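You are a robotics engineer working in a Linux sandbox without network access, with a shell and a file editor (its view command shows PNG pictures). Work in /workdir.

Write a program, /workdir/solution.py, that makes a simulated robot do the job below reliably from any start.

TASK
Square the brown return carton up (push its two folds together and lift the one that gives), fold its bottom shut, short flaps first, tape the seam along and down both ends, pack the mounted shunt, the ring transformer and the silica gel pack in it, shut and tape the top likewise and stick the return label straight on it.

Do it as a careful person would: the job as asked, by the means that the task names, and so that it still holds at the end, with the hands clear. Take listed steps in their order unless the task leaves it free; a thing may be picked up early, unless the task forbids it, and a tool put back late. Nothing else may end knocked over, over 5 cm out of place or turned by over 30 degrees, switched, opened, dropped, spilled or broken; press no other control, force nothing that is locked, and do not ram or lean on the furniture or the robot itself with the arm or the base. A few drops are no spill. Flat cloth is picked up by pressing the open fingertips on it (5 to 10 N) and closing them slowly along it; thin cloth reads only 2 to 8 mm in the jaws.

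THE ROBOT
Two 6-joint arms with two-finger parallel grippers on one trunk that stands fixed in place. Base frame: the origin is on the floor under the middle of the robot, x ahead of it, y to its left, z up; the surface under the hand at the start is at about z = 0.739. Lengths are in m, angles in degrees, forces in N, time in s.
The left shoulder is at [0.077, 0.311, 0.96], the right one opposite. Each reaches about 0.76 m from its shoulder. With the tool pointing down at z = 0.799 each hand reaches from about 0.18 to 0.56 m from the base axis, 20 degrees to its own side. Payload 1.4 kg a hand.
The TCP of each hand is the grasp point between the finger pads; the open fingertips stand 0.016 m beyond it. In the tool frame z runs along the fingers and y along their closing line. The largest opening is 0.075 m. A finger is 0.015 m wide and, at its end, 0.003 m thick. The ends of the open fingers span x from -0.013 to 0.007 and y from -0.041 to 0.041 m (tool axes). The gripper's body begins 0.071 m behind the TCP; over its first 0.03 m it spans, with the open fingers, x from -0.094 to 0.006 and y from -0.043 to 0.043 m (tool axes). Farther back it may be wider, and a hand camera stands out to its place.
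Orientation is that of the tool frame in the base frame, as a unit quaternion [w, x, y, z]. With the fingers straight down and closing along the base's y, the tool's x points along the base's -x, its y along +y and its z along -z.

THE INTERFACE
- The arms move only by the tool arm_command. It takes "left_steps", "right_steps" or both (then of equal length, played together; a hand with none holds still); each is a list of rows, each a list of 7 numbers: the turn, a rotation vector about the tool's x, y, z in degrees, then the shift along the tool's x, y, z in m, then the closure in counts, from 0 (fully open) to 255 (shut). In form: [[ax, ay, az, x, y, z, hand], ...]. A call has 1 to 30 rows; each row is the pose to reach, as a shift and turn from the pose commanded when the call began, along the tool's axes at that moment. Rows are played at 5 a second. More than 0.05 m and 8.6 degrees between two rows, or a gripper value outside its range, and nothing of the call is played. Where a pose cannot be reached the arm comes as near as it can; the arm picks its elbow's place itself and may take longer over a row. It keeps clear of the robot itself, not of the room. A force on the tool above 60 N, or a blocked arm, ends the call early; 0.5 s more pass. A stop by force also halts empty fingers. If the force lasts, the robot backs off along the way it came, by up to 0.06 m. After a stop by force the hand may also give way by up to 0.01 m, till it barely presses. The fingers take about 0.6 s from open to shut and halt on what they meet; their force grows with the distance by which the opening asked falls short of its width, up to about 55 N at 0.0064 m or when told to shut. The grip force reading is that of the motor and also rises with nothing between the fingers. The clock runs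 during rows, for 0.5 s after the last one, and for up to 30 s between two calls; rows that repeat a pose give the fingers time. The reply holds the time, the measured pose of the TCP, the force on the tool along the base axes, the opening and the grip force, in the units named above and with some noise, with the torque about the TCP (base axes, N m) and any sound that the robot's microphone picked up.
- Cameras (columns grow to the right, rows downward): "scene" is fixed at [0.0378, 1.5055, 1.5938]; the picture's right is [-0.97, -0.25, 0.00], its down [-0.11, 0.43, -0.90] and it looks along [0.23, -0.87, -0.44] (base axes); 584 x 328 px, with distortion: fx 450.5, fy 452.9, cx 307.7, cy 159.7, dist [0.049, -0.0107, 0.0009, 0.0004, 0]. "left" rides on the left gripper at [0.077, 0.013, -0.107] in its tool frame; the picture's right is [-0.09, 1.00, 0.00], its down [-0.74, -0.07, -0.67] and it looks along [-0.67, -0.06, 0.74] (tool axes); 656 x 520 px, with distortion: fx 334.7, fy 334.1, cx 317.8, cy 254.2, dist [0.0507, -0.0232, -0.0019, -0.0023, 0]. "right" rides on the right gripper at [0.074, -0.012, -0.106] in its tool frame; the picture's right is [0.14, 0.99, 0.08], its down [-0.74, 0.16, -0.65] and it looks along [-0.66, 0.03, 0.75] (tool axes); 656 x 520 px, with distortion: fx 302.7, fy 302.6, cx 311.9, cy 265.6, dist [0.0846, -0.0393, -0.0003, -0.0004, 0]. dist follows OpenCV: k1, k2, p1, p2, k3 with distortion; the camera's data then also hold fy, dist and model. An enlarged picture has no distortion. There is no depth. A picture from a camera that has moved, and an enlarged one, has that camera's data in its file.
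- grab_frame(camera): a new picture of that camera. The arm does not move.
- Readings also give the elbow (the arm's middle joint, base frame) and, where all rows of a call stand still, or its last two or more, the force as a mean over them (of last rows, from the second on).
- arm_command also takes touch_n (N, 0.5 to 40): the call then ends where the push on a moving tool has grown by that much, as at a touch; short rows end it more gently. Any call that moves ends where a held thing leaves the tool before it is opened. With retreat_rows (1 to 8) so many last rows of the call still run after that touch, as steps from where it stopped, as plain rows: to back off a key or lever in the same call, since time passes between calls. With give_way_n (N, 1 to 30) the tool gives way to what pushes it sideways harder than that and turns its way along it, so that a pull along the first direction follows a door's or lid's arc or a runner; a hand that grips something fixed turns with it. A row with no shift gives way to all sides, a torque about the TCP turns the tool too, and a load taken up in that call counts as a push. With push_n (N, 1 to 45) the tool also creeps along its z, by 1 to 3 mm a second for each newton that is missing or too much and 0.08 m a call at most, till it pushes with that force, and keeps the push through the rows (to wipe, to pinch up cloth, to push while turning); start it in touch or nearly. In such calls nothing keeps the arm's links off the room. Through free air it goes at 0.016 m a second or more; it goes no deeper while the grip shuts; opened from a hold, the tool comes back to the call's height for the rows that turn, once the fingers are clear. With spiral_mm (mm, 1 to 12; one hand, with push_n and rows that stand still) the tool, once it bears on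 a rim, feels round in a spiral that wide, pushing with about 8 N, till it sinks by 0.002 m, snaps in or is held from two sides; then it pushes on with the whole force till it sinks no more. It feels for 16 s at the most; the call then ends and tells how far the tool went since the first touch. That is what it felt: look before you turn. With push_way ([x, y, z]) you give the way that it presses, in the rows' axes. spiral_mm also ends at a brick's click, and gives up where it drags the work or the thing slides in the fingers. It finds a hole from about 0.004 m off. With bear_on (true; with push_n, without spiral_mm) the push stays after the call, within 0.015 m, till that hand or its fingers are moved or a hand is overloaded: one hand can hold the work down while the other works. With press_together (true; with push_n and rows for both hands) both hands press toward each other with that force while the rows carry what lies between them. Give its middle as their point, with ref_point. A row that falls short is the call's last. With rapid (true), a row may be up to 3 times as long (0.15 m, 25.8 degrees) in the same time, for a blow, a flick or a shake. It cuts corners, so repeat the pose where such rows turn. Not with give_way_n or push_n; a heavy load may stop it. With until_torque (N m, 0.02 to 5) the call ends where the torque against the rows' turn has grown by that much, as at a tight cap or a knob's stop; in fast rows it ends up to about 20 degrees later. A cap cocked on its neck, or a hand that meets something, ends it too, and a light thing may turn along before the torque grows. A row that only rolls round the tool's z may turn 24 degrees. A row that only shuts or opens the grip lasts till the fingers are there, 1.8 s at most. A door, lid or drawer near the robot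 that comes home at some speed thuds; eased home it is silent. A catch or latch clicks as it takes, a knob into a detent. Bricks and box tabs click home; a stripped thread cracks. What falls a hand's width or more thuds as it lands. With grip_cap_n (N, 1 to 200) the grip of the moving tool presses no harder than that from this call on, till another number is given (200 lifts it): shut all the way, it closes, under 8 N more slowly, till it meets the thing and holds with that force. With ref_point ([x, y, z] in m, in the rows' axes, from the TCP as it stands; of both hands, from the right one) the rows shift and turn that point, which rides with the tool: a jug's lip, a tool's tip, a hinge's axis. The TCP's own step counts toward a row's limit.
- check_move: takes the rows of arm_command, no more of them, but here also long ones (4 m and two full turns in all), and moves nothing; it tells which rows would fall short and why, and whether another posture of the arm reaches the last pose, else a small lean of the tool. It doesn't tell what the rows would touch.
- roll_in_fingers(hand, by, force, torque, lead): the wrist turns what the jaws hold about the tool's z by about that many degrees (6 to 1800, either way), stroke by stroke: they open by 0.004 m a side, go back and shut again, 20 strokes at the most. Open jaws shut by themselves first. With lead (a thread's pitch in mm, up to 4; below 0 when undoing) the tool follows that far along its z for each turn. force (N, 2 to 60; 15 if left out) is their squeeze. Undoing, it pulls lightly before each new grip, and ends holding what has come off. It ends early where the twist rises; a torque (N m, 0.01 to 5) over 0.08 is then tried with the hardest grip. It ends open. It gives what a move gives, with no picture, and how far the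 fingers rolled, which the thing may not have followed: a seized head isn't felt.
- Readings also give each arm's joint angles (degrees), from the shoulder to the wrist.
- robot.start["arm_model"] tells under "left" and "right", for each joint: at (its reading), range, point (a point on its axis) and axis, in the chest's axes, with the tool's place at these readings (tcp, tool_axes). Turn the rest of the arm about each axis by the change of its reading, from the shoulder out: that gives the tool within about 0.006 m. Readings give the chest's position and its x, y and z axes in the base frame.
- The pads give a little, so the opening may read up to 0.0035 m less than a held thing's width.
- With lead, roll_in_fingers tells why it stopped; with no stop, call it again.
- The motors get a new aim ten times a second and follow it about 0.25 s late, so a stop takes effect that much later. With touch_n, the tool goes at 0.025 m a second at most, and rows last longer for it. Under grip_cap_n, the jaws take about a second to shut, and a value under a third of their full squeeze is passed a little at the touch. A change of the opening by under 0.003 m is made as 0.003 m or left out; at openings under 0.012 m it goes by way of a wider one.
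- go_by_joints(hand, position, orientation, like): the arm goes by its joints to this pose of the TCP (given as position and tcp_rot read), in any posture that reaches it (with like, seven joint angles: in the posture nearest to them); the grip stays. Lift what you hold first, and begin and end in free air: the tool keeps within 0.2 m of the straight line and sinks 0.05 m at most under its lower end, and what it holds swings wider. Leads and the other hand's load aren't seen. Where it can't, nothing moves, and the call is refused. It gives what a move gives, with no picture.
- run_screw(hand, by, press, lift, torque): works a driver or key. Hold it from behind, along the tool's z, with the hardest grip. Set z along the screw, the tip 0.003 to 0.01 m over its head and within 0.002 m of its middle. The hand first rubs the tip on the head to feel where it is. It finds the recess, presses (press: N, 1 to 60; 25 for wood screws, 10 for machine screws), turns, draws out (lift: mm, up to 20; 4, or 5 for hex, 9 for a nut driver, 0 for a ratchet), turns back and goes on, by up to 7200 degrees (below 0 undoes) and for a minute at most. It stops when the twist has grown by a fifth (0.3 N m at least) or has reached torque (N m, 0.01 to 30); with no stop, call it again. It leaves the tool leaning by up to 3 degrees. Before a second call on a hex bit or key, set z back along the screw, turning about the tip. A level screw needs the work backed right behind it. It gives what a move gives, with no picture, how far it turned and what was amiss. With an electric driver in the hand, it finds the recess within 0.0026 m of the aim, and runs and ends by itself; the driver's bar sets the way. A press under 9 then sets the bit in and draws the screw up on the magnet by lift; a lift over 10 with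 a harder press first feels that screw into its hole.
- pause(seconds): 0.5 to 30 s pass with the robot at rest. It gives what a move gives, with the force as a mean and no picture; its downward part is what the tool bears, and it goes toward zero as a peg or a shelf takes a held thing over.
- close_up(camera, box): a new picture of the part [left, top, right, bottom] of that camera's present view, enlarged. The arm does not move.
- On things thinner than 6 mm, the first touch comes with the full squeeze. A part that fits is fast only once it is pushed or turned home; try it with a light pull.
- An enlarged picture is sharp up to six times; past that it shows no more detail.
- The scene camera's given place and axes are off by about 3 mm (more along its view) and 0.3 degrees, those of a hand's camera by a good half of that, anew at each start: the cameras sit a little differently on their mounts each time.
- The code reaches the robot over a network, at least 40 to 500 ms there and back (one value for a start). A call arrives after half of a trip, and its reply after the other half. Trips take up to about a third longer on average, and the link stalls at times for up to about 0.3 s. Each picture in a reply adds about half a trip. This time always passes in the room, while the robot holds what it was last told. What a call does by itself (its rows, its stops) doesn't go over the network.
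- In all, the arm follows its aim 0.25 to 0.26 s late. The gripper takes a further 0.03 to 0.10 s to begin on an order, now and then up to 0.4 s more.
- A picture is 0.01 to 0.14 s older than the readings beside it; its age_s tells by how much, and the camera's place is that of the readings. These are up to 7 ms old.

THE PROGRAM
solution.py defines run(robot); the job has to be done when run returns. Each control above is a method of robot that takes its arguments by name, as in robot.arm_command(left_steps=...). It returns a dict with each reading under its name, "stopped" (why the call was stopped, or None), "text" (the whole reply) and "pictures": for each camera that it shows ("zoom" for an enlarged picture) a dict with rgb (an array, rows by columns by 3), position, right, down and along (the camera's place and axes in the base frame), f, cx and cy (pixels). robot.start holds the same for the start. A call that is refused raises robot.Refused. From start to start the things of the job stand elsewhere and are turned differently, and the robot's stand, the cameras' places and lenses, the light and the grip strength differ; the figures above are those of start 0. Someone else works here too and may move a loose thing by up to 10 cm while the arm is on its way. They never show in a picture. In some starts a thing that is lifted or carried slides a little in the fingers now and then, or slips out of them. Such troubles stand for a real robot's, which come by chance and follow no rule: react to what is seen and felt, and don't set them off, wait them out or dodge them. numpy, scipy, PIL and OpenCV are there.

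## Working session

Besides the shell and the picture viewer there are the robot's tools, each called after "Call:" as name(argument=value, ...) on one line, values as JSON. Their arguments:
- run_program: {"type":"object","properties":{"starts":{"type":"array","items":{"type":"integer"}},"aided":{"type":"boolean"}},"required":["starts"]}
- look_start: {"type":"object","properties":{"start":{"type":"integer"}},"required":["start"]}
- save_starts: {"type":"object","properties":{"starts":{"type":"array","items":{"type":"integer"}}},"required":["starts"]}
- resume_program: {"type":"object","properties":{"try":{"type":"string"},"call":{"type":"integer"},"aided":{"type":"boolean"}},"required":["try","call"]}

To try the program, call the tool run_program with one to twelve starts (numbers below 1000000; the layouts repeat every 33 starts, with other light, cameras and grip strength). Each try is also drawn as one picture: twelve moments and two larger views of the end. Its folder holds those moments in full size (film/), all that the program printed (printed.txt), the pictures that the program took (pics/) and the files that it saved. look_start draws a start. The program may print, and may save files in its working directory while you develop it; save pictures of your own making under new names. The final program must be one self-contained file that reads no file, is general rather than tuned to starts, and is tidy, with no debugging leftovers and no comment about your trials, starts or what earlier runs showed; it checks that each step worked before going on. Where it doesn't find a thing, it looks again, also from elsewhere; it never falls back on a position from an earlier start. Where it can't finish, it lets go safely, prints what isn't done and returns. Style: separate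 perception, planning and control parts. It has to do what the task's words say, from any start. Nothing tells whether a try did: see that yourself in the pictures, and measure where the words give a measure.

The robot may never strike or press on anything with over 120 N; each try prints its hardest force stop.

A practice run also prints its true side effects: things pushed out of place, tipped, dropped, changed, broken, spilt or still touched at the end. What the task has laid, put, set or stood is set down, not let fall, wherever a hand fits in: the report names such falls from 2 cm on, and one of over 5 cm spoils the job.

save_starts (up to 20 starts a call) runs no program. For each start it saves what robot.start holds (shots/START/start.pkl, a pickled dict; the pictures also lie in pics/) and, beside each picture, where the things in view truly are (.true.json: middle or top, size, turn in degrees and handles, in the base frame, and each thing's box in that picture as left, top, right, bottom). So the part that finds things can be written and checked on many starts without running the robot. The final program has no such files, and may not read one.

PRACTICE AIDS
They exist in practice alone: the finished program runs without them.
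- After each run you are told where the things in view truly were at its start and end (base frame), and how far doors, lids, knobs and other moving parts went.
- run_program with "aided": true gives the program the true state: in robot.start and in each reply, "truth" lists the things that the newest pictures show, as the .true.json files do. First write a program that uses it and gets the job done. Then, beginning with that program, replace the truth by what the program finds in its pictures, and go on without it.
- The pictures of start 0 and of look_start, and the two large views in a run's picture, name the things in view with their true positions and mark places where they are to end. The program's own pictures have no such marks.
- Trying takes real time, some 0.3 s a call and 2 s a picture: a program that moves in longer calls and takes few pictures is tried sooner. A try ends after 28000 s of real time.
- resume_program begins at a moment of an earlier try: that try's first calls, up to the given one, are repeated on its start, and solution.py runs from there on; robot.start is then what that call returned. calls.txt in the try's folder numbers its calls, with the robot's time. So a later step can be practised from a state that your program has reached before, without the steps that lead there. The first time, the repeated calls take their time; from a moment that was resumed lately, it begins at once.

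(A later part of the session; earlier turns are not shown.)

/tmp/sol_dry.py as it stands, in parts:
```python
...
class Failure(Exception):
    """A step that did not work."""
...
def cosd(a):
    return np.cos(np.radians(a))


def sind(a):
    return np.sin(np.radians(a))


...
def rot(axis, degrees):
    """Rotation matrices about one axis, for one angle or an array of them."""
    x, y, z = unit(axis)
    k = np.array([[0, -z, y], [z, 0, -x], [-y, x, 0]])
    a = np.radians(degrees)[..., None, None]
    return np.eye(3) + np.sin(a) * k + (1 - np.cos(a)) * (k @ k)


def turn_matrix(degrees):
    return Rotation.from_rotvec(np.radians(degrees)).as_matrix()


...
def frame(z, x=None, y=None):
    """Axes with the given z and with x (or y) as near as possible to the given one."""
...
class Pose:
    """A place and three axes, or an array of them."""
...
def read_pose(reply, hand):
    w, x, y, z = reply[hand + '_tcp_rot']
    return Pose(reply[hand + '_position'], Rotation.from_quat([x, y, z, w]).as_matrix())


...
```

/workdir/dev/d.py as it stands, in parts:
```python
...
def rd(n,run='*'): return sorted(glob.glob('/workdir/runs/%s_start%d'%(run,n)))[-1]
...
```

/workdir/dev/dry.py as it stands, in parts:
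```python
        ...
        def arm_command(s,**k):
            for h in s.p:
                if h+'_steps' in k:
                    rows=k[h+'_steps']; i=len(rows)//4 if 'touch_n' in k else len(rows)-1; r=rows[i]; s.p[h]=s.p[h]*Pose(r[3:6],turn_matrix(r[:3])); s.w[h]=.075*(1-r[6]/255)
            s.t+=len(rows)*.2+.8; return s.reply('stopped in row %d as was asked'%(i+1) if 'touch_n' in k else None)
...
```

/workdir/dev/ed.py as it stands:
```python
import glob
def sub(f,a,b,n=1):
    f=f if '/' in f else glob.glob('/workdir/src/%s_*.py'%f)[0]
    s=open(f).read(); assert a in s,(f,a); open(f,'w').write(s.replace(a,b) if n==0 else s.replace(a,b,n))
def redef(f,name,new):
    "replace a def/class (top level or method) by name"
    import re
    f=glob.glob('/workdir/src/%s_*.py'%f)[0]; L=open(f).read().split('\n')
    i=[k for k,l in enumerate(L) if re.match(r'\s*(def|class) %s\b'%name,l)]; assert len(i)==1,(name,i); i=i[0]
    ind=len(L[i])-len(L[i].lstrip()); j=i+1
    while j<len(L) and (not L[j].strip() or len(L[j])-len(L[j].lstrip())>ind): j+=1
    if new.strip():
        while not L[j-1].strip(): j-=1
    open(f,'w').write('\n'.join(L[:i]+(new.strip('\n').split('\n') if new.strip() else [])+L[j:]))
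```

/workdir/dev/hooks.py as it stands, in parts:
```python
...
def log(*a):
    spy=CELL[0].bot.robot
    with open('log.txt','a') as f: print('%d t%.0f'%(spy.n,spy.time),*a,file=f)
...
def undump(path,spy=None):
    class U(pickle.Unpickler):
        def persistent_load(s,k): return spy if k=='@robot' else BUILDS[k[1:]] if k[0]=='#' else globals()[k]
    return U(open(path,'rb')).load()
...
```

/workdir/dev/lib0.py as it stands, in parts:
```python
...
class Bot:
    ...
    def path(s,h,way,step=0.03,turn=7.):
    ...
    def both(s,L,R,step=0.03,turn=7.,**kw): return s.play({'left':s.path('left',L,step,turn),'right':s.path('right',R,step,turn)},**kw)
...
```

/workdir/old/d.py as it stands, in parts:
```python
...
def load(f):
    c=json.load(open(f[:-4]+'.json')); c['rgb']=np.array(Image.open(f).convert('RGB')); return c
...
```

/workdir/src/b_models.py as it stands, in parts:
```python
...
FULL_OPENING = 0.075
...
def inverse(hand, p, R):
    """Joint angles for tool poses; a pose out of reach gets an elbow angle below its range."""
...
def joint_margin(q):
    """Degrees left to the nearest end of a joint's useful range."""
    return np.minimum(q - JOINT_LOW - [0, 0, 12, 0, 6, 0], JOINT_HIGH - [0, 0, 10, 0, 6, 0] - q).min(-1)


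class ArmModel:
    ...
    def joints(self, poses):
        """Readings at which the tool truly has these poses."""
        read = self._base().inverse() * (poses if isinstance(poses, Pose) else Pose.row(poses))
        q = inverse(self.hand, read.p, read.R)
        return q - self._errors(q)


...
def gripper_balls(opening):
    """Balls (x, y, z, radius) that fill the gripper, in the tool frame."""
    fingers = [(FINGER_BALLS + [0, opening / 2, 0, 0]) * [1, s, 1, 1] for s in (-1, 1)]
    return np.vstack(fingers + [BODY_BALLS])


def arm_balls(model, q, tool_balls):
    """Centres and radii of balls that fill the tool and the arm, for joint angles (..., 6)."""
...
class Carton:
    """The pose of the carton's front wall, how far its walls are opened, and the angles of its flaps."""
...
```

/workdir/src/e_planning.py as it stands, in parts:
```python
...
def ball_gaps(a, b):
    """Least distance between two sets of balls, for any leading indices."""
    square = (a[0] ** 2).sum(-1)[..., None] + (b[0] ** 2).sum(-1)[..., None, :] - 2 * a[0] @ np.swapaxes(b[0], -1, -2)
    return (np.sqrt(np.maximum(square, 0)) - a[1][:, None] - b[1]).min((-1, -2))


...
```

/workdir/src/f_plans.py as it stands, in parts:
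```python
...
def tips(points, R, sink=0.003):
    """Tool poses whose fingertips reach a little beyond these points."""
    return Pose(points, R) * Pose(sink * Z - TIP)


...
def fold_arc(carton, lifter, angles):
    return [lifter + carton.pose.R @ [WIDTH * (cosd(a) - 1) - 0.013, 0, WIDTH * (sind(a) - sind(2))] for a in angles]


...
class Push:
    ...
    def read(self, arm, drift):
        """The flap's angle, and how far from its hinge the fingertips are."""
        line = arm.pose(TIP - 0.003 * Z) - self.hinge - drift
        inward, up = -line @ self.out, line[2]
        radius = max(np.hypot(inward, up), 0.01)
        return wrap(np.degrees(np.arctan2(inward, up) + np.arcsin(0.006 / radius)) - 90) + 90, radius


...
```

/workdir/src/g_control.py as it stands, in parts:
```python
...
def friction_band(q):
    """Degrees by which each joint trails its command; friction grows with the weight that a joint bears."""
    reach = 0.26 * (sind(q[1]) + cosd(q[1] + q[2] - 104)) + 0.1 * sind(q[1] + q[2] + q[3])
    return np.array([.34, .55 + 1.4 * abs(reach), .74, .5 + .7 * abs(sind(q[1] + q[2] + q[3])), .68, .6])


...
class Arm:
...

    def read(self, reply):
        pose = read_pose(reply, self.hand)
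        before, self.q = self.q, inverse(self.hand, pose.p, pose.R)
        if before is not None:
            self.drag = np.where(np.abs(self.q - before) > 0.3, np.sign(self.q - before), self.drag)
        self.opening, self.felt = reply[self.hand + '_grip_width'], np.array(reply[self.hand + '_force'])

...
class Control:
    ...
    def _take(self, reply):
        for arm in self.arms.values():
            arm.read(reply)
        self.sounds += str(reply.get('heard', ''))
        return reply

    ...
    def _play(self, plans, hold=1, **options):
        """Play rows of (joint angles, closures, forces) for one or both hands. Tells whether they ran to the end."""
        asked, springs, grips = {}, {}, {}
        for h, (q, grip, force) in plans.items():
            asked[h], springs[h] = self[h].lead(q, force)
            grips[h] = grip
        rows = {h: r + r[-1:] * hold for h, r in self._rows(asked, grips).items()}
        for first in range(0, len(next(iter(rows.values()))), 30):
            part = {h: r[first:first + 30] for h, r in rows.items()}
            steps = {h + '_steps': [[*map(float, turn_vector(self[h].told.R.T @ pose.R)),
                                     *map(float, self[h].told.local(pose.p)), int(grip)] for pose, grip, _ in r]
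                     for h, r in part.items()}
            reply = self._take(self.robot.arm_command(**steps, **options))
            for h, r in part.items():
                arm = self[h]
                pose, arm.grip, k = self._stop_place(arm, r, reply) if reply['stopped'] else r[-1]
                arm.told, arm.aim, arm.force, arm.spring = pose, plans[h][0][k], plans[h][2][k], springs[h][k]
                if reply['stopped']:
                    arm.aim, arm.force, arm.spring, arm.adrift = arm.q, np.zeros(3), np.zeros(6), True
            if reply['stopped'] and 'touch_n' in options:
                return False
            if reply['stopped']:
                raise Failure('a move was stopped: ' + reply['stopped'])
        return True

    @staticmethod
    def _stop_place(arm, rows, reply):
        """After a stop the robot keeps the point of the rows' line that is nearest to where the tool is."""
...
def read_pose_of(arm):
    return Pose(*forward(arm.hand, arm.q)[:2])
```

View /workdir/dev/m.png

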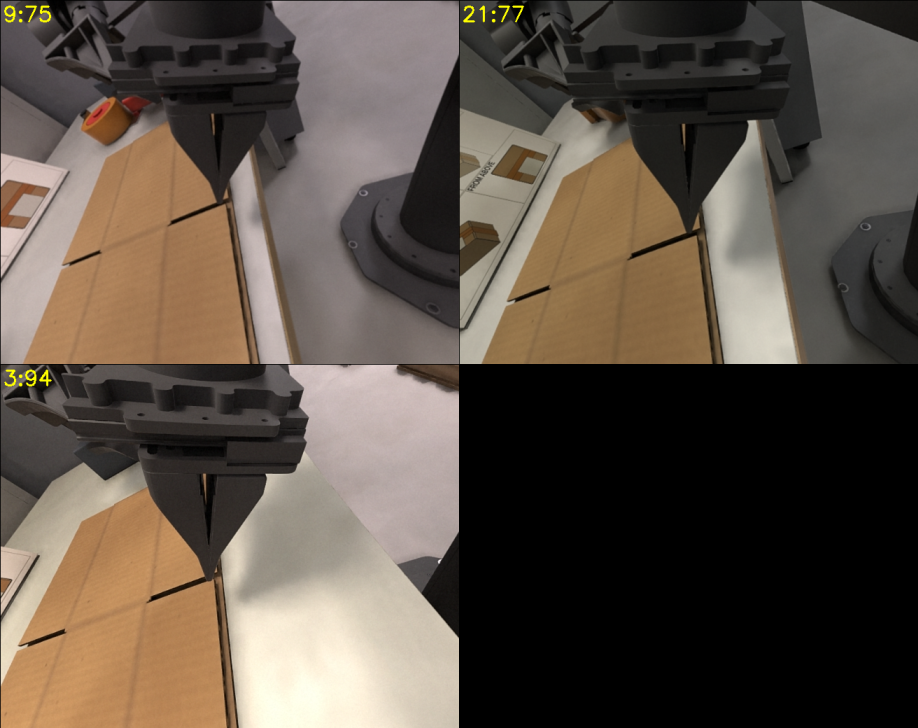

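```bash
cd /workdir && cat > dev/t.py <<'E'
exec(open('/workdir/dev/d.py').read())
def told(n,a,b,h='right'):
    d=rd(n); L=pickle.load(open(d+'/log.pkl','rb')); T=None
    for k,f,st,kw,o in L:
        if f=='go_by_joints' and kw['hand']==h: w,x,y,z=kw['orientation']; T=Pose(kw['position'],Rotation.from_quat([x,y,z,w]).as_matrix())
        if h+'_steps' in kw and T is not None: r=kw[h+'_steps'][-1]; T=T*Pose(r[3:6],turn_matrix(r[:3]))
        if a<=k<=b and h+'_steps' in kw:
            P=read_pose(o,h); q=inverse(h,P.p,P.R); print(k,q.round(1),(inverse(h,T.p,T.R)-q).round(2),friction_band(q).round(2),((T.p-P.p)*1e3).round(),o[h+'_moment'])
told(9,72,87); told(21,74,86); told(14,108,123)
E
python3 dev/t.py; grep -E "NOTE|STOP" runs/063_start30/log.txt | head -8 | cut -c1-220
```

```text
72 [ 1.1 47.  92.6 32.8 30.   6.7] [-0.34  1.26  0.81 -0.75 -1.34  0.45] [0.34 1.13 0.74 0.59 0.68 0.6 ] [-5. -0. -7.] [-0.1, -0.02, -0.03]
84 [ 1.2 51.5 92.8 27.2 29.9  6.6] [-0.27  2.41  0.4  -1.16 -0.66  0.02] [0.34 1.13 0.74 0.6  0.68 0.6 ] [ -6.  -1. -16.] [0.04, 0.08, 0.01]
85 [ 1.1 51.6 92.6 27.5 29.8  6.4] [-0.48  2.3   1.2  -1.49 -1.2   0.31] [0.34 1.13 0.74 0.6  0.68 0.6 ] [ -8.  -2. -16.] [0.0, 0.11, 0.0]
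86 [ 1.1 51.8 92.7 27.3 29.8  6.5] [-0.49  2.12  1.1  -1.28 -1.2   0.77] [0.34 1.13 0.74 0.6  0.68 0.6 ] [ -8.  -2. -14.] [-0.02, 0.04, -0.03]
87 [ 1.1 51.8 92.7 27.3 29.8  6.5] [-0.49  2.12  1.1  -1.28 -1.2   0.77] [0.34 1.13 0.74 0.6  0.68 0.6 ] [ -8.  -2. -14.] [-0.04, 0.02, -0.04]
74 [  3.   41.2 102.6  27.9  32.8   5.7] [-0.19  1.39  0.4  -0.51 -1.    0.14] [0.34 1.09 0.74 0.6  0.68 0.6 ] [-4.  0. -7.] [-0.11, 0.03, 0.01]
83 [  3.3  46.3 102.7  21.8  32.8   5.1] [-0.2   2.3   0.15 -1.02 -0.49  0.06] [0.34 1.09 0.74 0.61 0.68 0.6 ] [ -4.  -1. -14.] [0.05, 0.05, 0.0]
84 [  3.1  46.3 102.8  21.7  32.8   5.2] [-0.33  2.34  0.67 -0.88 -1.04  0.72] [0.34 1.09 0.74 0.61 0.68 0.6 ] [ -8.  -1. -13.] [-0.03, -0.02, 0.02]
85 [  3.2  46.2 102.8  21.   32.8   5.7] [-0.34  2.38  0.36 -0.15 -1.04  0.24] [0.34 1.09 0.74 0.62 0.68 0.6 ] [ -8.  -1. -13.] [-0.01, 0.01, 0.02]
86 [  3.2  46.3 102.7  21.9  32.8   5. ] [-0.25  2.32  0.39  0.17 -1.04 -0.27] [0.34 1.09 0.74 0.61 0.68 0.6 ] [ -9.  -1. -13.] [0.04, 0.0, 0.01]
108 [ 16.    7.7 108.9  37.3  58.8 -75.2] [-0.16 -0.94  0.59 -0.91 -0.52 -0.4 ] [0.34 1.02 0.74 0.81 0.68 0.6 ] [1. 1. 5.] [-0.06, 0.1, -0.07]
110 [ 16.1   7.7 108.9  37.1  58.8 -75.2] [-0.19 -0.92  0.57 -0.79 -0.45 -0.39] [0.34 1.02 0.74 0.81 0.68 0.6 ] [1. 0. 4.] [-0.03, 0.05, -0.07]
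111 [  0.1  70.2  49.4  77.5  35.8 -23. ] [-0.36  0.81  0.22  0.35 -1.13  0.51] [0.34 1.2  0.74 0.71 0.68 0.6 ] [-2. -0. -3.] [-0.06, -0.11, 0.04]
120 [  0.3  73.7  49.7  72.5  35.8 -23.2] [-0.15  1.93  0.02 -0.83 -0.55  0.2 ] [0.34 1.2  0.74 0.69 0.68 0.6 ] [ -3.   0. -14.] [0.01, 0.04, -0.04]
121 [  0.1  73.9  50.1  72.1  35.7 -23.1] [-0.32  1.7   1.11 -0.11 -1.02  0.07] [0.34 1.2  0.74 0.7  0.68 0.6 ] [ -9.  -0. -12.] [-0.01, 0.08, -0.01]
122 [  0.1  74.1  50.2  72.5  35.8 -23.1] [-0.26  1.54  1.04  0.6  -1.1   0.09] [0.34 1.2  0.74 0.7  0.68 0.6 ] [-10.   0. -10.] [0.03, 0.02, 0.02]
123 [  0.2  74.1  50.2  72.5  35.8 -23.1] [-0.21  1.55  1.03  0.47 -1.1   0.05] [0.34 1.2  0.74 0.7  0.68 0.6 ] [-10.   1. -10.] [0.02, -0.09, -0.03]
95 t242 STOP stopped in row 3 (left hand): the force on the tool changed by as much as was asked; the commanded pose now lies on the row's line, as far along as th
124 t310 STOP stopped in row 3 (left hand): the force on the tool changed by as much as was asked; the commanded pose now lies on the row's line, as far along as th
298 t676 STOP stopped in row 5 (right hand): the held thing left the tool; the commanded pose is now the measured one
372 t826 NOTE right hand out of reach, approached as far as the arm can row 5 (row 5: the arm would meet the other arm; short by 0.003 m and 1.0 degrees)
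373 t827 NOTE right hand out of reach, approached as far as the arm can row 1 (row 1: the arm would meet the other arm; short by 0.004 m and 0.0 degrees)
374 t828 NOTE right hand out of reach, approached as far as the arm can row 2 (row 2: the arm would meet the other arm; short by 0.014 m and 0.0 degrees)
375 t829 NOTE right hand out of reach, approached as far as the arm can row 2 (row 2: the arm would meet the other arm; short by 0.004 m and 1.0 degrees)
376 t831 NOTE right hand out of reach, approached as far as the arm can row 2 (row 2: the arm would meet the other arm; short by 0.007 m and 2.0 degrees)
```

```bash
cd /workdir && cat > dev/t.py <<'E'
exec(open('/workdir/dev/d.py').read())
def told(n,a,b,h='right',run='*',f0=None):
    d=rd(n,run); L=pickle.load(open(d+'/log.pkl','rb')); T=None
    for k,f,st,kw,o in L:
        if f=='go_by_joints' and kw['hand']==h: w,x,y,z=kw['orientation']; T=Pose(kw['position'],Rotation.from_quat([x,y,z,w]).as_matrix())
        if h+'_steps' in kw and T is not None: r=kw[h+'_steps'][-1]; T=T*Pose(r[3:6],turn_matrix(r[:3]))
        if a<=k<=b and h+'_steps' in kw and (f0 is None or f0 in st):
            P=read_pose(o,h); q=inverse(h,P.p,P.R); print(k,q.round(1),(inverse(h,T.p,T.R)-q).round(2),(P.p*1e3).round(1),((T.p-P.p)*1e3).round(),o[h+'_force'],o[h+'_moment'])
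    return L
L=told(9,84,84); print([l[4]['text'] for l in L if l[0]==84][0][:900])
told(30,0,110,run='062',f0='open_walls')
print(); told(30,0,131,f0='open_walls')
E
python3 dev/t.py | cut -c1-200
```

```text
84 [ 1.2 51.5 92.8 27.2 29.9  6.6] [-0.27  2.41  0.4  -1.16 -0.66  0.02] [ 454.4 -145.1  803.3] [ -6.  -1. -16.] [-2.8, 1.0, 3.5] [0.04, 0.08, 0.01]
time: 215.5
left_position: [0.3729, 0.0979, 0.7655]
left_tcp_rot: [0.186, 0.7, 0.661, 0.194]
left_force: [1.8, -0.1, 4.4]
left_moment: [0.02, -0.08, -0.02]
left_grip_width: 0.0
left_grip_force: 38.2
left_joint angles: [47.6, 32.4, 0.0, 126.8, -1.6, 112.4, -50.2]
left_elbow: [0.1691, 0.1812, 1.1831]
right_position: [0.4544, -0.1451, 0.8033]
right_tcp_rot: [0.03, 0.004, 0.864, 0.503]
right_force: [-2.8, 1.0, 3.5]
right_moment: [0.04, 0.08, 0.01]
right_grip_width: 0.0746
right_grip_force: 0.1
right_joint angles: [1.2, 51.6, 0.0, 92.7, 27.3, 29.8, 6.6]
right_elbow: [0.2871, -0.2951, 1.1239]
right joints allow a turn about the tool's z of: [110.0, -130.0]
chest position: [0.0002, -0.0001, 0.96]
chest axes: [[1.0, 0.0, 0.0], [0.0, 1.0, 0.0], [0.0, 0.0, 1.0]]
86 [ 20.8  20.8  87.6  58.6  71.1 -30.9] [-0.37 -1.37 -1.02  0.73 -0.73 -0.31] [ 405.4 -134.1  945.2] [ 2.  0. 14.] [0.9, 0.6, -2.3] [-0.02, -0.1, -0.05]
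87 [-0.8 46.6 94.8 41.6 33.2  1.8] [-0.39  1.46  0.07 -0.37 -1.28  0.72] [ 420.7 -165.1  825.7] [-2. -0. -6.] [-0.7, -0.4, 1.2] [-0.09, -0.04, 0.03]
97 [-0.6 51.5 94.7 36.5 33.2  1.8] [-0.28  2.42 -0.06 -1.26 -0.72  0.26] [ 422.4 -164.   792.6] [ -3.  -1. -13.] [-3.2, 0.6, 0.8] [0.05, 0.08, -0.07]
98 [-0.7 51.5 94.8 36.5 33.2  2. ] [-0.4   2.43 -0.13 -1.21 -1.28  0.69] [ 422.6 -164.7  792.6] [ -2.  -0. -12.] [-3.5, 1.5, 1.9] [0.01, 0.06, -0.06]
99 [-0.7 51.5 94.7 36.5 33.2  1.9] [-0.31  2.42 -0.1  -1.25 -1.28  0.54] [ 422.5 -164.4  792.6] [ -2.   0. -12.] [-3.2, 1.6, 1.5] [0.02, 0.04, -0.02]
100 [-0.7 51.5 94.7 36.5 33.2  1.9] [-0.26  2.42 -0.1  -1.22 -1.28  0.72] [ 422.6 -164.2  792.6] [ -2.   1. -12.] [-3.3, 1.0, 2.4] [0.02, 0.07, -0.01]
101 [ 2.2 44.6 97.2 36.3 35.3  6.5] [ 0.4  -0.64  0.03  0.88 -2.73  1.93] [ 420.4 -147.6  825.2] [-3.  7. 12.] [3.5, -2.3, -3.7] [0.01, -0.09, 0.05]
102 [27.6 36.6 89.8 19.3 42.9 46.5] [-0.22  2.17 -1.14 -2.71 -1.18  2.59] [416.9  48.1 922.5] [ 8.  5. -4.] [-5.4, -3.4, 0.4] [-0.01, 0.09, 0.08]
103 [35.1 48.7 81.5  6.1 46.2 55.8] [-0.05  2.69 -0.03 -1.49  0.38  2.18] [423.  127.8 883. ] [  1.   0. -21.] [-3.1, -4.5, 3.9] [-0.05, 0.03, 0.05]
104 [14.1 32.5 95.5 32.4 36.6 27.7] [-1.01  1.85  0.45  0.65 -2.52  0.08] [419.9 -59.2 918.3] [-4. -5. -8.] [1.5, 0.8, 1.8] [-0.05, -0.06, -0.02]
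106 [11.6 30.6 93.  40.8 35.6 22.7] [-1.18 -0.13 -1.12  0.42 -2.4   0.3 ] [417.6 -78.7 939.5] [ 6. -4. 12.] [-0.5, 0.5, -2.4] [-0.06, -0.03, -0.08]
110 [ 3.3 17.7 82.3 72.1 39.7 37.3] [-1.66  1.1  -1.91  1.86 -0.58  0.03] [ 390.4 -135.9 1065.3] [ 6. -9.  4.] [-0.3, 0.4, -2.8] [0.03, -0.03, 0.0]

87 [  2.3  39.   73.4  70.1  49.2 -28.3] [-0.47 -1.5  -0.53  0.44 -1.09 -0.6 ] [ 443.6 -191.8  916. ] [ 3. -1. 13.] [3.7, 0.7, -1.0] [-0.06, 0.03, -0.03]
88 [-0.6 46.8 95.2 41.1 32.7  2.2] [-0.33  1.    0.66 -0.77 -0.93  0.94] [ 419.5 -162.8  825. ] [-3. -0. -5.] [0.0, -1.0, 3.0] [-0.11, 0.02, 0.03]
97 [-0.5 51.4 95.2 36.  32.7  2.2] [-0.3   2.19  0.16 -1.69 -0.36  0.49] [ 421.2 -162.1  792.8] [ -2.  -1. -14.] [-3.9, 0.6, 2.0] [0.05, 0.08, -0.04]
98 [-0.5 51.4 95.1 35.7 32.7  2. ] [-0.46  2.17  0.87 -1.38 -0.93  1.18] [ 422.9 -162.7  792.6] [ -7.  -1. -13.] [-0.2, -0.2, 1.5] [0.02, 0.02, 0.0]
99 [-0.5 51.4 95.2 35.5 32.7  2.1] [-0.31  2.22  0.76 -1.24 -0.93  1.08] [ 422.7 -162.3  792.6] [ -7.  -0. -13.] [-2.3, 0.8, 2.3] [-0.04, -0.01, 0.03]
100 [-0.6 51.6 95.2 35.5 32.7  2.1] [-0.45  2.05  0.76 -1.24 -0.93  1.11] [ 422.3 -162.7  791.5] [ -6.  -1. -12.] [-4.2, 2.0, 1.9] [-0.01, 0.03, -0.01]
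101 [ 2.3 44.7 96.9 35.9 34.6  7. ] [ 0.47 -1.04  0.72  0.34 -2.15  2.11] [ 422.6 -145.6  827.2] [-4.  7. 11.] [5.0, -3.1, -4.0] [0.02, -0.09, 0.03]
102 [27.9 36.6 90.  18.  42.5 47.2] [-0.37  2.11 -1.14 -1.91 -0.61  2.28] [416.3  52.2 924.5] [ 9.  3. -6.] [-5.8, -3.4, 0.9] [0.03, 0.07, 0.08]
103 [34.5 47.  83.4  8.5 46.8 54.7] [-0.25  1.98 -0.71 -2.33 -0.64  2.55] [418.5 116.7 881.5] [ 6.  3. -7.] [-4.4, -3.0, 1.6] [0.02, 0.07, 0.04]
104 [14.8 32.3 95.6 31.5 36.4 29. ] [-0.84 -0.05  0.66  0.08 -2.09  0.41] [418.8 -53.7 920.8] [-2. -4.  3.] [2.3, 1.9, -0.3] [-0.08, -0.02, -0.06]
106 [12.3 30.4 93.2 39.4 35.7 24.7] [-1.02 -0.45 -0.83  0.28 -2.27  0.12] [418.2 -73.  941.4] [ 4. -3. 12.] [0.3, 0.8, -3.1] [-0.07, -0.01, -0.07]
110 [22.2 14.9 70.1 73.4 63.1  5.3] [-1.05  0.07 -1.85  1.5  -0.81 -0.61] [ 370.1  -88.4 1074.8] [ 2. -5.  8.] [0.0, -0.4, -3.3] [0.09, -0.03, -0.03]
117 [ 1.6 50.6 84.7 48.1 33.9 -0.3] [-0.78  1.91  1.78 -1.76 -2.05  1.69] [ 441.  -151.4  831.8] [ -6.  -1. -12.] [-1.0, 0.4, 1.9] [-0.08, 0.0, 0.01]
126 [ 1.6 54.6 84.3 43.  33.8 -0.6] [-0.68  3.32  0.83 -2.27 -1.42  1.57] [ 447.9 -151.2  802.2] [ -6.  -2. -21.] [-6.3, 0.7, 2.2] [0.03, 0.04, 0.02]
127 [ 1.6 55.1 84.1 43.2 33.8 -0.6] [-0.88  2.89  2.48 -2.42 -1.97  2.14] [ 447.3 -151.5  800. ] [-13.  -2. -21.] [-1.0, 0.5, 1.9] [0.0, 0.0, -0.01]
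128 [ 1.6 55.1 84.1 43.2 33.8 -0.6] [-0.88  2.89  2.48 -2.42 -1.97  2.14] [ 447.3 -151.5  800. ] [-13.  -2. -21.] [-0.8, 0.3, 2.0] [0.01, 0.02, -0.02]
129 [ 1.6 55.1 84.1 43.2 33.8 -0.6] [-0.88  2.89  2.48 -2.42 -1.97  2.14] [ 447.3 -151.5  800. ] [-13.  -2. -21.] [-0.1, 0.6, 1.9] [-0.02, 0.02, 0.01]
130 [ 4.5 48.3 86.5 43.3 34.3  4.4] [-0.3  -0.07  1.65 -0.89 -1.83  2.68] [ 442.4 -129.9  839.2] [-5.  1.  1.] [4.7, -1.8, -2.5] [0.08, -0.07, -0.01]
131 [28.5 40.3 81.5 25.4 42.4 42.5] [-0.51  2.62 -0.39 -3.75 -1.74  4.25] [424.2  60.6 927.4] [ 9.  4. -9.] [-5.8, -4.8, 0.0] [-0.06, 0.01, 0.08]
```

```bash
cd /workdir && python3 - <<'E'
import sys; sys.path.insert(0,'dev')
from ed import *
sub('g',"""            reply = self._take(self.robot.arm_command(**steps, **options))
            for h, r in part.items():
                arm = self[h]
                pose, arm.grip, k = self._stop_place(arm, r, reply) if reply['stopped'] else r[-1]
                arm.told, arm.aim, arm.force, arm.spring = pose, plans[h][0][k], plans[h][2][k], springs[h][k]
                if reply['stopped']:
                    arm.aim, arm.force, arm.spring, arm.adrift = arm.q, np.zeros(3), np.zeros(6), True
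            if reply['stopped'] and 'touch_n' in options:
                return False
            if reply['stopped']:
                raise Failure('a move was stopped: ' + reply['stopped'])
        return True
""","""            before = {h: read_pose_of(arm) for h, arm in self.arms.items()}
            reply = self._take(self.robot.arm_command(**steps, **options))
            for h, r in part.items():
                arm = self[h]
                pose, arm.grip, k = self._stop_place(arm, r, reply) if reply['stopped'] else r[-1]
                arm.told, arm.aim, arm.force, arm.spring = pose, plans[h][0][k], plans[h][2][k], springs[h][k]
                arm.adrift |= 'out of reach' in reply['text']
            if reply['stopped']:
                for h, arm in self.arms.items():
                    arm.halt(arm.told if h in part else before[h])
                if 'touch_n' in options:
                    return False
                raise Failure('a move was stopped: ' + reply['stopped'])
        return True
""")
sub('g',"""    def read(self, reply):
        pose = read_pose(reply, self.hand)
""","""    def halt(self, told):
        \"\"\"A stop of either arm takes the tension out of both.\"\"\"
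        self.told, self.aim, self.force, self.spring, self.adrift = told, self.q, np.zeros(3), np.zeros(6), True

    def read(self, reply):
        pose = read_pose(reply, self.hand)
""")
E
cat > dev/t.py <<'E'
exec(open('/workdir/dev/d.py').read())
cell=undump(rd(9)+'/1.ckpt')[0]
for place,yaw in (((.502,.11),-93),((.47,.12),-92),((.47,.06),-100),((.47,.09),-80)):
  c=Carton(Pose([*place,.747],rot(Z,float(yaw)))); pose=c.pose; out=[]
  for el,y in ((60,-.04),(60,-.02),(55,-.03),(55,-.02),(50,-.03)):
    stop = pose * tips([.02, -.125, .003], frame(cosd(el) * Y - sind(el) * Z, x=-X), 0)
    axes = frame(-cosd(32) * X - sind(32) * Z, x=-Y); lifter=pose * tips([.27, y, .003], axes, 0) * Pose(np.sign(axes[2, 1]) * FULL_OPENING / 2 * Y)
    L,R=cell.bot['left'].model,cell.bot['right'].model; ql=L.joints([stop]); qr=R.joints(fold_arc(c,lifter,range(2,141,6)))
    g=ball_gaps(arm_balls(R,qr,gripper_balls(.075)),arm_balls(L,ql,gripper_balls(0)))
    out.append('%d/%d: gap %.0f @%d m %.0f %.0f'%(el,y*1e3,g.min()*1e3,2+6*g.argmin(),joint_margin(ql).min(),joint_margin(qr).min()))
  print(place,yaw,*out,sep=' | ')
E
python3 dev/t.py; echo; cut -c1-150 runs/063_start0/log.txt | grep -E "CAL|FLAT|FAIL|label|DESK" | head -24
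```

```text
(0.502, 0.11) | -93 | 60/-40: gap -5 @140 m 37 22 | 60/-20: gap 14 @140 m 37 21 | 55/-30: gap 21 @140 m 34 21 | 55/-20: gap 31 @140 m 34 21 | 50/-30: gap 37 @140 m 30 21
(0.47, 0.12) | -92 | 60/-40: gap -2 @140 m 31 22 | 60/-20: gap 17 @140 m 31 22 | 55/-30: gap 24 @140 m 28 22 | 55/-20: gap 33 @140 m 28 22 | 50/-30: gap 40 @140 m 25 22
(0.47, 0.06) | -100 | 60/-40: gap -4 @140 m 36 22 | 60/-20: gap 15 @140 m 36 22 | 55/-30: gap 21 @140 m 32 22 | 55/-20: gap 31 @140 m 32 22 | 50/-30: gap 37 @140 m 29 22
(0.47, 0.09) | -80 | 60/-40: gap 12 @140 m 53 17 | 60/-20: gap 30 @140 m 53 11 | 55/-30: gap 37 @140 m 48 15 | 55/-20: gap 46 @140 m 48 11 | 50/-30: gap 53 @140 m 43 15

8 t17 FLAT ERR [ -3 -12   2] r [ 0.1  0.1 -1.1] op 0.0 fl [0 0 0 0 0 0 0 0]
23 t54 FAIL calibrate the pictures of the flat carton disagree
31 t66 FLAT None
33 t68 FLAT None
35 t72 FLAT ERR [1 1 2] r [ 0.1  0.1 -0.2] op 0.0 fl [0 0 0 0 0 0 0 0]
66 t157 CAL 14 [1.5 1.5 2.2 1.8 2.2 0.7 1.6 1.8 1.9 1.8 1.6 1.8 2.2 2.3] ERR [ 3 -2 -1] r [0.1 0.1 0.3] op 0.0 fl [0 0 0 0 0 0 0 0]
77 t190 DESK [0.275 0.039 0.738] -8.249999999991694 0.4225 leaflet [ 0.697 -0.229  0.738]
79 t198 FIND return label [74, 76] None
81 t204 FIND return label [81] None
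81 t204 FIND return label [76, 81] None
83 t209 FIND return label [83] None
83 t209 FIND return label [81, 83] None
85 t215 FIND return label [85] None
85 t215 FIND return label [83, 85] None
87 t221 FIND return label [87] None
87 t221 FIND return label [85, 87] None
89 t228 FIND return label [89] None
99 t253 FLAT ERR [-2 -1  0] r [ 0.  -0.  -0.3] op 0.0 fl [0 0 0 0 0 0 0 0]
130 t337 CAL 14 [2.1 0.8 1.1 1.5 2.6 1.1 2.  2.2 1.3 1.9 2.  2.5 2.1 1.4] ERR [ 3 -1  1] r [0.1 0.1 0.3] op 0.0 fl [0 0 0 0 0 0 0 0]
141 t369 DESK [0.275 0.04  0.739] -8.249999999991694 0.4275 leaflet [ 0.697 -0.228  0.739]
143 t377 FIND return label [138, 140] None
145 t382 FIND return label [145] None
145 t382 FIND return label [140, 145] None
147 t387 FIND return label [147] None
```

```bash
cd /workdir && cat src/d_finding.py | sed -n 1,200p
```

```text
# ======================================================================== perception: finding things on the table


def block(x, y, z):
    return corners(*zip(x, y, z))


def disc(x, y, radius, z):
    angle, height = grid(range(0, 360, 20), z)
    return vectors(x + radius * cosd(angle), y + radius * sind(angle), height)


class Looks:
    """How a thing looks: convex parts (points, kind of surface, weight), the lowest first.

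    Its origin lies `level` above the table, its markings `top` above that, and its size varies by `spread`."""

    def __init__(self, level, top, spread, *parts):
        self.level, self.top, self.spread, self.parts = level, top, spread, parts
        self.radius = max(norm(points[:, :2]).max() for points, _, _ in parts)


FLAT = 'flat carton'
LOOKS = {
    SHUNT: Looks(0, .02, .05, (block((-.0625, .0625), (-.018, .018), (0, .009)), 'black', 1),
                 (block((-.0545, -.023), (-.0127, .0127), (.016, .023)), 'brass', .5),
                 (block((.023, .0545), (-.0127, .0127), (.016, .023)), 'brass', .5)),
    RING: Looks(0, .025, .05, (disc(0, 0, .0275, (0, .032)), 'red', 1),
                (block((-.018, .018), (.024, .043), (0, .032)), 'red', 1), (disc(0, 0, .01, (.033,)), 'black', .5)),
    SILICA: Looks(0, .028, .05, (block((-.0425, .0425), (-.026, .026), (.02, .028)), 'white', .1),
                  (block((-.03, .03), (.004, .013), (.028, .028)), 'blue', 1),
                  (block((-.03, .03), (-.0135, -.0045), (.028, .028)), 'blue', 1)),
    GUN: Looks(.029, .022, 0, (block((-.1535, -.023), (-.0285, -.0065), (-.021, .021)), 'red', 1),
               (disc(.034, .008, .054, (-.024, .024)), 'warm', .1), (disc(.034, .008, .036, (.026,)), 'red', 1)),
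    LABEL: Looks(.075, 0, 0, (block((-.06, .06), (-.026, .084), (-.01, 0)), 'dark', 1),
                 (block((-.038, .038), (-.057, .057), (0, 0)), 'white', 1),
                 (block((-.029, .029), (-.004, .046), (0, 0)), 'print', .3),
                 (block((-.028, .028), (-.041, -.019), (0, 0)), 'grey', .3)),
    FLAT: Looks(CARD / 2, .008, 0, (block((-.11, .26), (-.13, .13), (0, .01)), 'card', 1))}


def closing(image, size):
    return cv2.morphologyEx(image, cv2.MORPH_CLOSE, np.ones((size, size), np.uint8))


def surface_kinds(view, pixels, step):
    """How well each cell of a grid, `step` metres fine, shows each kind of surface."""
    light, red, yellow = np.moveaxis(view.sample(view.colour, pixels) - np.float32([0, *view.grey]), 2, 0)
    stroke, around = (int(size / step + 0.5) * 2 + 1 for size in (0.003, 0.03))
    shade = light - cv2.dilate(cv2.blur(light, (3, 3)), np.ones((around, around), np.uint8))
    paper, warmth = closing(shade, stroke), red + yellow
    white = ramp(paper, -.65, -.35) * ramp(warmth, .3, .2)
    return {'light': light, 'dark': ramp(shade, -.45, -.75), 'black': ramp(shade, -.6, -.95), 'white': white,
            'print': np.minimum(4 * cv2.blur(white * ramp(paper - shade, .06, .2), (2 * stroke - 1,) * 2), 1),
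            'grey': ramp(cv2.blur(shade, (stroke, stroke)), -.08, -.18) * ramp(paper, -.8, -.6), 'red': ramp(red - .5 * yellow, .17, .29),
            'brass': 1.3 * ramp(yellow - red, .05, .2), 'card': view.sample(view.card, pixels), 'warm': ramp(warmth, .25, .4),
            'blue': 2.2 * white * ramp(closing(warmth, 2 * stroke + 1) - warmth, .04, .11) * ramp(warmth, -.04, -.12)}


class Chart:
    """Pictures laid onto one level square. Columns run along x and rows along y."""

    def __init__(self, views, centre, radius, step):
        u = np.arange(-radius, radius, step)
        self.step, self.points = step, centre + vectors(u[None], u[:, None], 0)
        self.eyes, self.seen, self.kinds = [], [], []
        for view in views:
            line = view.pose.p - self.points
            seen = view.sees(self.points) & (line[..., 2] > 0.35 * norm(line))
            if seen.mean() > 0.02:
                self.eyes.append(view.pose.p)
                self.seen.append(seen * np.float32(np.minimum(0.45 / norm(line), 1) ** 2))
                self.kinds.append(surface_kinds(view, view.project(self.points), step))

    def mean(self, kind, unseen=0.4):
        total = sum(seen * kinds[kind] for seen, kinds in zip(self.seen, self.kinds))
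        return np.float32((total + 0.05 * unseen) / (sum(self.seen) + 0.05))

    def _paint(self, looks, pose, scale, eye, corner, size):
        """Which part of a thing covers each cell of a window, as seen from a place."""
        image = np.zeros(size, np.uint8)
        for number, (points, _, _) in enumerate(looks.parts, 1):
            rays = pose(points * scale) - eye
            cells = (eye + rays * (corner[2] - eye[2]) / np.minimum(rays[:, 2:], -0.01) - corner)[:, :2] / self.step
            cells -= 0.4 * np.sign(cells - cells.mean(0))
            cv2.fillConvexPoly(image, cv2.convexHull(np.rint(16 * cells).astype(np.int32)), number, shift=4)
        return image

    def guesses(self, looks, allowed, count):
        """The places and turns at which a thing's top view matches best."""
        half = int(looks.radius / self.step) + 2
        means = {kind: self.mean(kind) - 0.5 for _, kind, _ in looks.parts}
        corner, yaws, scores = np.array([-half * self.step, -half * self.step, 0]), np.arange(0, 360, 10.0), []
        for yaw in yaws:
            image = self._paint(looks, Pose(0 * X, rot(Z, yaw)), 1, 100 * Z, corner, (2 * half + 1,) * 2)
            parts = [cv2.filter2D(means[kind], -1, np.float32(image == k) / (image == k).sum())
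                     for k, (_, kind, _) in enumerate(looks.parts, 1)]
            scores.append(np.where(allowed, np.mean(parts, 0) + np.min(parts, 0), -9))
        best, found = np.max(scores, 0), []
        for _ in range(count):
            cell = np.unravel_index(best.argmax(), best.shape)
            if best[cell] > -0.6:
                found.append((self.points[cell] - looks.top * Z, yaws[np.argmax([s[cell] for s in scores])]))
            best[norm(self.points - self.points[cell]) < 0.6 * looks.radius] = -9
        return found

    def refine(self, looks, place, yaw, scale=1.0):
        """Fit a thing's outlines near a guess."""
        reach = looks.radius * 1.15 + 0.04
        low, high = (np.maximum((place + s * reach - self.points[0, 0]) / self.step, 0).astype(int) for s in (-1, 1))
        window = np.s_[low[1]:high[1], low[0]:high[0]]
        corner, size = self.points[low[1], low[0]], self.seen[0][window].shape
        near = norm((self.points[window] - place)[..., :2]) < looks.radius
        k = np.argmax([(seen[window][near] > 0).mean() ** 3 * unit(eye - place)[2] / norm(eye - place)
                       for seen, eye in zip(self.seen, self.eyes)])
        seen, weights = self.seen[k][window] > 0, np.array([weight for _, _, weight in looks.parts])

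        def unpack(x):
            return Pose(place + 0.01 * np.array([x[0], x[1], 0]), rot(Z, yaw + 8 * x[2])), scale + looks.spread * x[3]

        def tally(x):
            image = self._paint(looks, *unpack(x), self.eyes[k], corner, size)
            parts = [(image == j, self.kinds[k][kind][window]) for j, (_, kind, _) in enumerate(looks.parts, 1)]
            return np.array([(kind[part] @ seen[part], seen[part].sum(), part.sum()) for part, kind in parts]).T

        def cost(x):
            matched, shown, _ = tally(x)
            return (2 * x[3] ** 2 + 0.2 * x[:3] @ x[:3]) * 1e-5 / self.step ** 2 - weights @ (matched - 0.5 * shown)

        x = np.zeros(4)
        for width in (1, 0.3):
            x = minimize(cost, x, method='Nelder-Mead', options={
                'initial_simplex': x + width * (np.eye(5, 4) - 0.2), 'xatol': 0.02, 'fatol': 1, 'maxfev': 150}).x
        matched, shown, whole = tally(x)
        shares = np.minimum((matched + 3) / (shown + 5), 1)
        return Sighting(*unpack(x), (shares.mean() + shares.min()) / 2, shown @ weights / (whole @ weights + 1))


class Sighting:
    """Where a thing was seen, its size against the usual one, how well it matched and how much of it showed."""

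    def __init__(self, pose, scale, match, visible):
        self.pose, self.scale, self.match, self.visible = pose, scale, match, visible


def find_thing(name, views, table, near, within, taken=Boxes()):
    """The best sighting of a thing within some distance of a point and outside other things, or None."""
    looks = LOOKS[name]
    radius = within + looks.radius + 0.03
    chart = Chart(views, np.array([*near[:2], table + looks.level + looks.top]), radius, max(0.001, radius / 190))
    if not chart.eyes:
        return None
    allowed = (norm((chart.points - near)[..., :2]) < within) & (taken.distance(chart.points) > 0.005)
    found = [chart.refine(looks, place, yaw + turn) for place, yaw in chart.guesses(looks, allowed, 3 if within > 0.2 else 1)
             for turn in (0, 180)]
    return max((s for s in found if s.match > 0.6 and s.visible > 0.4), key=lambda s: s.match, default=None)


def confirm_thing(thing, view):
    """A sighting of a thing close to where it is taken to be, or None."""
    looks = LOOKS[thing.name]
    chart = Chart([view], thing.pose.p + looks.top * Z, 1.15 * looks.radius + 0.04, 0.001)
    if not chart.eyes:
        return None
    sighting = chart.refine(looks, thing.pose.p, heading(thing.pose.R[:, 0]), thing.scale)
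    return sighting if sighting.match > 0.6 and sighting.visible > 0.15 else None


def find_table(views, inside):
    """The table's frame (middle of its near edge, x away from it) and its half width, from a point on it."""
    chart = Chart(views, inside, 0.9, 0.005)
    slopes, weight = 0, 0.05
    for seen, kinds in zip(chart.seen, chart.kinds):
        seen = cv2.erode(seen, np.ones((7, 7)))
        change = np.dstack(np.gradient(cv2.GaussianBlur(kinds['light'], (0, 0), 1))[::-1])
        slopes, weight = slopes + seen[..., None] * change / (norm(change)[..., None] + 0.05), weight + seen
    slopes, places = (slopes / weight[..., None]).reshape(-1, 2), (chart.points - inside)[..., :2].reshape(-1, 2)

    def edge(outward, least, span):
        across = places @ [-outward[1], outward[0]]
        near = (places @ outward > least) & (np.abs(across) < span)
        votes = np.bincount(np.rint(places[near] @ outward / 0.005).astype(int), -slopes[near] @ outward)
        votes = np.convolve(votes, [1, 2, 1], 'same')
        return votes.max(), 0.005 * votes.argmax()

    def edges(yaw):
        x, y = rot(Z, yaw)[:2, :2].T
        return np.array([edge(-x, 0.1, 0.5), edge(y, 0.3, 0.2), edge(-y, 0.3, 0.2)])

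    yaw = max(np.arange(-30, 30.1, 0.75), key=lambda yaw: edges(yaw)[:, 0].sum())
    front, left, right = edges(yaw)[:, 1]
    return Pose(inside, rot(Z, yaw)) * Pose([-front, (left - right) / 2, 0]), (left + right) / 2


LEAFLET_TILT = rot(Y, -54.0)
LEAFLET = Boxes.between([-.005, -.22, -.15], [.33, .22, .005])


def find_leaflet(views, desk):
    """The tilted leaflet's pose: its brown drawings agree between the pictures only on its own plane."""
```

```bash
cd /workdir && sed -n 200,280p src/d_finding.py; sed -n '/^class Calibration/,$p' src/c_vision.py; grep -h DESK runs/06[23]_start*/log.txt; python3 -c "
import json; L=json.load(open('dev/layouts.json'))
print(L['0'])"; ls runs/063_start0/view_* | head -24 | sed 's/.*view_0*//; s/.pkl//' | tr '\n' ' '
```

```text
    """The tilted leaflet's pose: its brown drawings agree between the pictures only on its own plane."""
    sheet = vectors(np.arange(0.02, 0.2, 0.006)[:, None], np.arange(-0.5, 0.5, 0.006), 0)

    def agreement(pose):
        points = pose(sheet)
        seen = np.array([view.sees(points) for view in views])
        card = np.array([view.sample(view.card, view.project(points)) for view in views])
        return (((seen * card).sum(0) / (seen.sum(0) + 1)) ** 3).sum(0)

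    poses = [desk * Pose([depth, 0, 0], rot(Z, yaw) @ LEAFLET_TILT)
             for depth, yaw in zip(*grid(np.arange(0.38, 0.62, 0.015), range(-12, 13, 4)))]
    pose = max(poses, key=lambda p: agreement(p).sum())
    along = np.convolve(np.minimum(agreement(pose), 2), np.hanning(80) ** 0.3, 'same')
    return pose * Pose(sheet[0, along.argmax()] * Y)


# ======================================================================== perception: the carton's state


def find_flat_carton(view, table, near):
    """The flat carton's pose. The slots between its flaps are off centre and tell which way round it lies."""
    sighting = find_thing(FLAT, [view], table, near, 0.35)
    if sighting is None or sighting.visible < 0.7 or sighting.match < 0.8:
        return None
    slots = vectors(np.arange(0.03, 0.05, 0.001)[:, None], np.outer([-1, 1], np.arange(0.065, 0.125, 0.003)).ravel(), 0.009)
    light, found = np.ascontiguousarray(view.colour[..., 0]), []
    for turn in (0.0, 180.0):
        pose = sighting.pose.turned(rot(Z, turn), Carton(sighting.pose).middle)
        fit = Fit([view], lambda x: [Carton(nudge(x, view.pose.p) * pose).panels], [.015] * 3 + [3] * 3)
        points = (nudge(fit.x, view.pose.p) * pose)(slots)
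        darkness = view.sample(closing(light, 15) - light, view.project(points)) * view.sees(points)
        found.append((darkness.mean(1).max(), pose))
    (faint, _), (clear, pose) = sorted(found, key=lambda f: f[0])
    return pose if clear > 1.5 * faint + 0.03 else None


def search_carton(views, carton, within, turns):
    """The carton slid to where its outline covers the most card and tape."""
    steps = np.linspace(-within, within, 15)
    x, y, turn = grid(steps, steps, turns)
    motions = carton.slide(carton.middle + vectors(x, y, 0), turn)
    points = motions[:, None](carton.panels.corners().reshape(-1, 3))
    scores = np.zeros(len(x))
    for view in views:
        warm = ramp((view.colour[..., 1:] - view.grey).sum(2) / view.tint.sum(), .4, .7)
        gain = cv2.resize((warm - 0.5) * view.free, None, fx=0.25, fy=0.25, interpolation=cv2.INTER_AREA)
        for k, pixels in enumerate(view.project(points).astype(np.int32)):
            inside = cv2.fillConvexPoly(np.zeros(gain.shape, np.uint8), cv2.convexHull(pixels), 1, shift=2)
            scores[k] += gain[inside > 0].sum()
    return carton.moved(motions[scores.argmax()])


def fit_carton(views, carton, shift=0.015, shear=5.0, bend=5.0):
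    """The carton's state fitted to the edges in some pictures, and that fit."""
    upper = np.repeat([carton.upper_end == BOTTOM, carton.upper_end != BOTTOM], 4)

    def state(x):
        flaps = carton.flaps.copy()
        flaps[upper] += x[4:8]
        return Carton(carton.slide(carton.middle + [x[0], x[1], 0], x[2]) * carton.pose, carton.opening + x[3], flaps)

    def model(x):
        panels = state(x).panels
        return [panels.at(Pose(camera_error)) for camera_error in x[8:].reshape(-1, 3)]

    spread = [shift, shift, 400 * shift, shear] + [bend] * 4 + [0.0015] * 3 * len(views)
    fit = max((Fit(views, model, spread, seed=seed) for seed in range(2)), key=lambda f: f.share)
    return state(fit.x), fit


def taped_share(views, carton, points):
    """The share of these points on the carton that show tape, or None if too few of them are in view."""
    taped, seen = np.zeros(len(points), bool), np.zeros(len(points), bool)
    for view in views:
        length, _, _, face = carton.panels.cast(view.pose.p, points - view.pose.p)
        clear = view.sees(points) & (length > 0.97) & ((face * unit(view.pose.p - points)).sum(1) > 0.3)
        hue = view.sample(view.colour, view.project(points))[:, 1:] - view.grey
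        taped, seen = taped | clear & (hue.sum(1) > 1.3 * view.tint.sum()), seen | clear
    return taped.sum() / seen.sum() if seen.mean() > 0.6 else None


class Calibration:
    """The errors of both arms and of the scene camera, found from pictures of the flat carton."""

    SCENE_SPREAD = np.array([.003, .003, .006, .3, .3, .3])
    JITTER = np.diag(np.array([.001] * 3 + [.17] * 3) ** 2)

    def __init__(self, start):
        self.arms = {h: ArmModel(h, read_pose(start, h).inverse() * camera_pose(start['pictures'][h])) for h in HANDS}
        self.scene_given, self.scene_error = camera_pose(start['pictures']['scene']), np.zeros(6)
        self.sightings = []

    def camera(self, name, joints=None):
        if name == 'scene':
            return self.scene_given * Pose(self.scene_error[:3], turn_matrix(self.scene_error[3:]))
        return self.arms[name].tool(joints) * self.arms[name].camera_mount()

    def sight(self, view, carton, spread, reaches):
        """Measure where the camera is against the flat carton. Tells whether that worked."""
        flat = carton_panels(2).at(carton)
        fits = [Fit([view], lambda x: [flat.at(nudge(x, view.pose.p))], spread, reaches, seed) for seed in range(2)]
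        fit = max(fits, key=lambda f: f.share * f.count)
        if fit.share < 0.7 or fit.count < 40:
            return False
        seen = nudge(fit.x, view.pose.p) * carton
        weight = np.linalg.cholesky(np.linalg.inv(2 * fit.cov + self.JITTER)).T @ np.kron(np.eye(2), seen.R)
        self.sightings.append((view.camera, view.joints, seen.inverse() * view.pose, weight))
        return True

    def solve(self, carton):
        """Fit all errors and the carton's place. Gives that place and the misfit of each sighting."""
        spread = np.concatenate([ArmModel.SPREAD, ArmModel.SPREAD, self.SCENE_SPREAD, [.1, .1, .02, 20]])
        mean = np.concatenate([ArmModel.MEAN, ArmModel.MEAN, np.zeros(10)])

        def unpack(z):
            x = mean + z * spread
            self.arms['left'].x, self.arms['right'].x, self.scene_error = x[:18], x[18:36], x[36:42]
            return Pose(carton.p + x[42:45], rot(Z, x[45]) @ carton.R)

        def misfits(z):
            to_carton, rows = unpack(z).inverse(), []
            for name, joints, seen, weight in self.sightings:
                expected = to_carton * self.camera(name, joints)
                rows.append(weight @ np.concatenate([expected.p - seen.p, turn_vector(expected.R @ seen.R.T)]))
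            return np.array(rows)

        z = least_squares(lambda z: np.concatenate([misfits(z).ravel(), z]), np.zeros(len(spread)), max_nfev=4).x
        misfit = norm(misfits(z))
        return unpack(z), misfit


def read_pose(reply, hand):
    w, x, y, z = reply[hand + '_tcp_rot']
    return Pose(reply[hand + '_position'], Rotation.from_quat([x, y, z, w]).as_matrix())


def camera_pose(picture):
    axes = np.column_stack([picture['right'], picture['down'], picture['along']])
    return Pose(picture['position'], Rotation.from_matrix(axes).as_matrix())


49 t126 DESK [ 0.249 -0.138  0.74 ] -8.249999999991694 0.6025 leaflet [ 0.694 -0.229  0.74 ]
47 t126 DESK [0.239 0.031 0.738] -1.4999999999984994 0.6000000000000001 leaflet [0.631 0.084 0.738]
48 t123 DESK [0.353 0.186 0.743] -6.749999999993219 0.43000000000000005 leaflet [ 0.804 -0.008  0.743]
77 t190 DESK [0.275 0.039 0.738] -8.249999999991694 0.4225 leaflet [ 0.697 -0.229  0.738]
141 t369 DESK [0.275 0.04  0.739] -8.249999999991694 0.4275 leaflet [ 0.697 -0.228  0.739]
49 t130 DESK [ 0.19  -0.116  0.737] 7.499999999992457 0.6025 leaflet [ 0.646 -0.003  0.737]
52 t119 DESK [0.26  0.01  0.746] -11.999999999987827 0.6075 leaflet [ 0.691 -0.126  0.746]
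53 t140 DESK [0.25  0.048 0.742] 6.749999999993219 0.605 leaflet [0.728 0.139 0.742]
49 t128 DESK [0.239 0.029 0.737] -1.4999999999984994 0.605 leaflet [0.631 0.083 0.737]
48 t129 DESK [0.335 0.016 0.744] -6.749999999993219 0.6075 leaflet [ 0.805 -0.012  0.744]
{'table': 0.739, 'carton': [0.42, -0.001, -33.0], 'tape gun': [0.46, -0.397, -5.0], 'mounted shunt': [0.651, 0.199, 91.0], 'ring transformer': [0.5493367064734597, 0.13317481919412918, -12.0], 'silica gel pack': [0.438, 0.328, 167.0], 'return label': [0.482, -0.637, -76.0], 'desk': [0.2429857441805936, -0.09711616880797305, -8.249999999991694]}
8 10 12 14 17 19 21 23 31 33 35 37 39 41 43 45 47 49 52 55 57 60 62 64 
```

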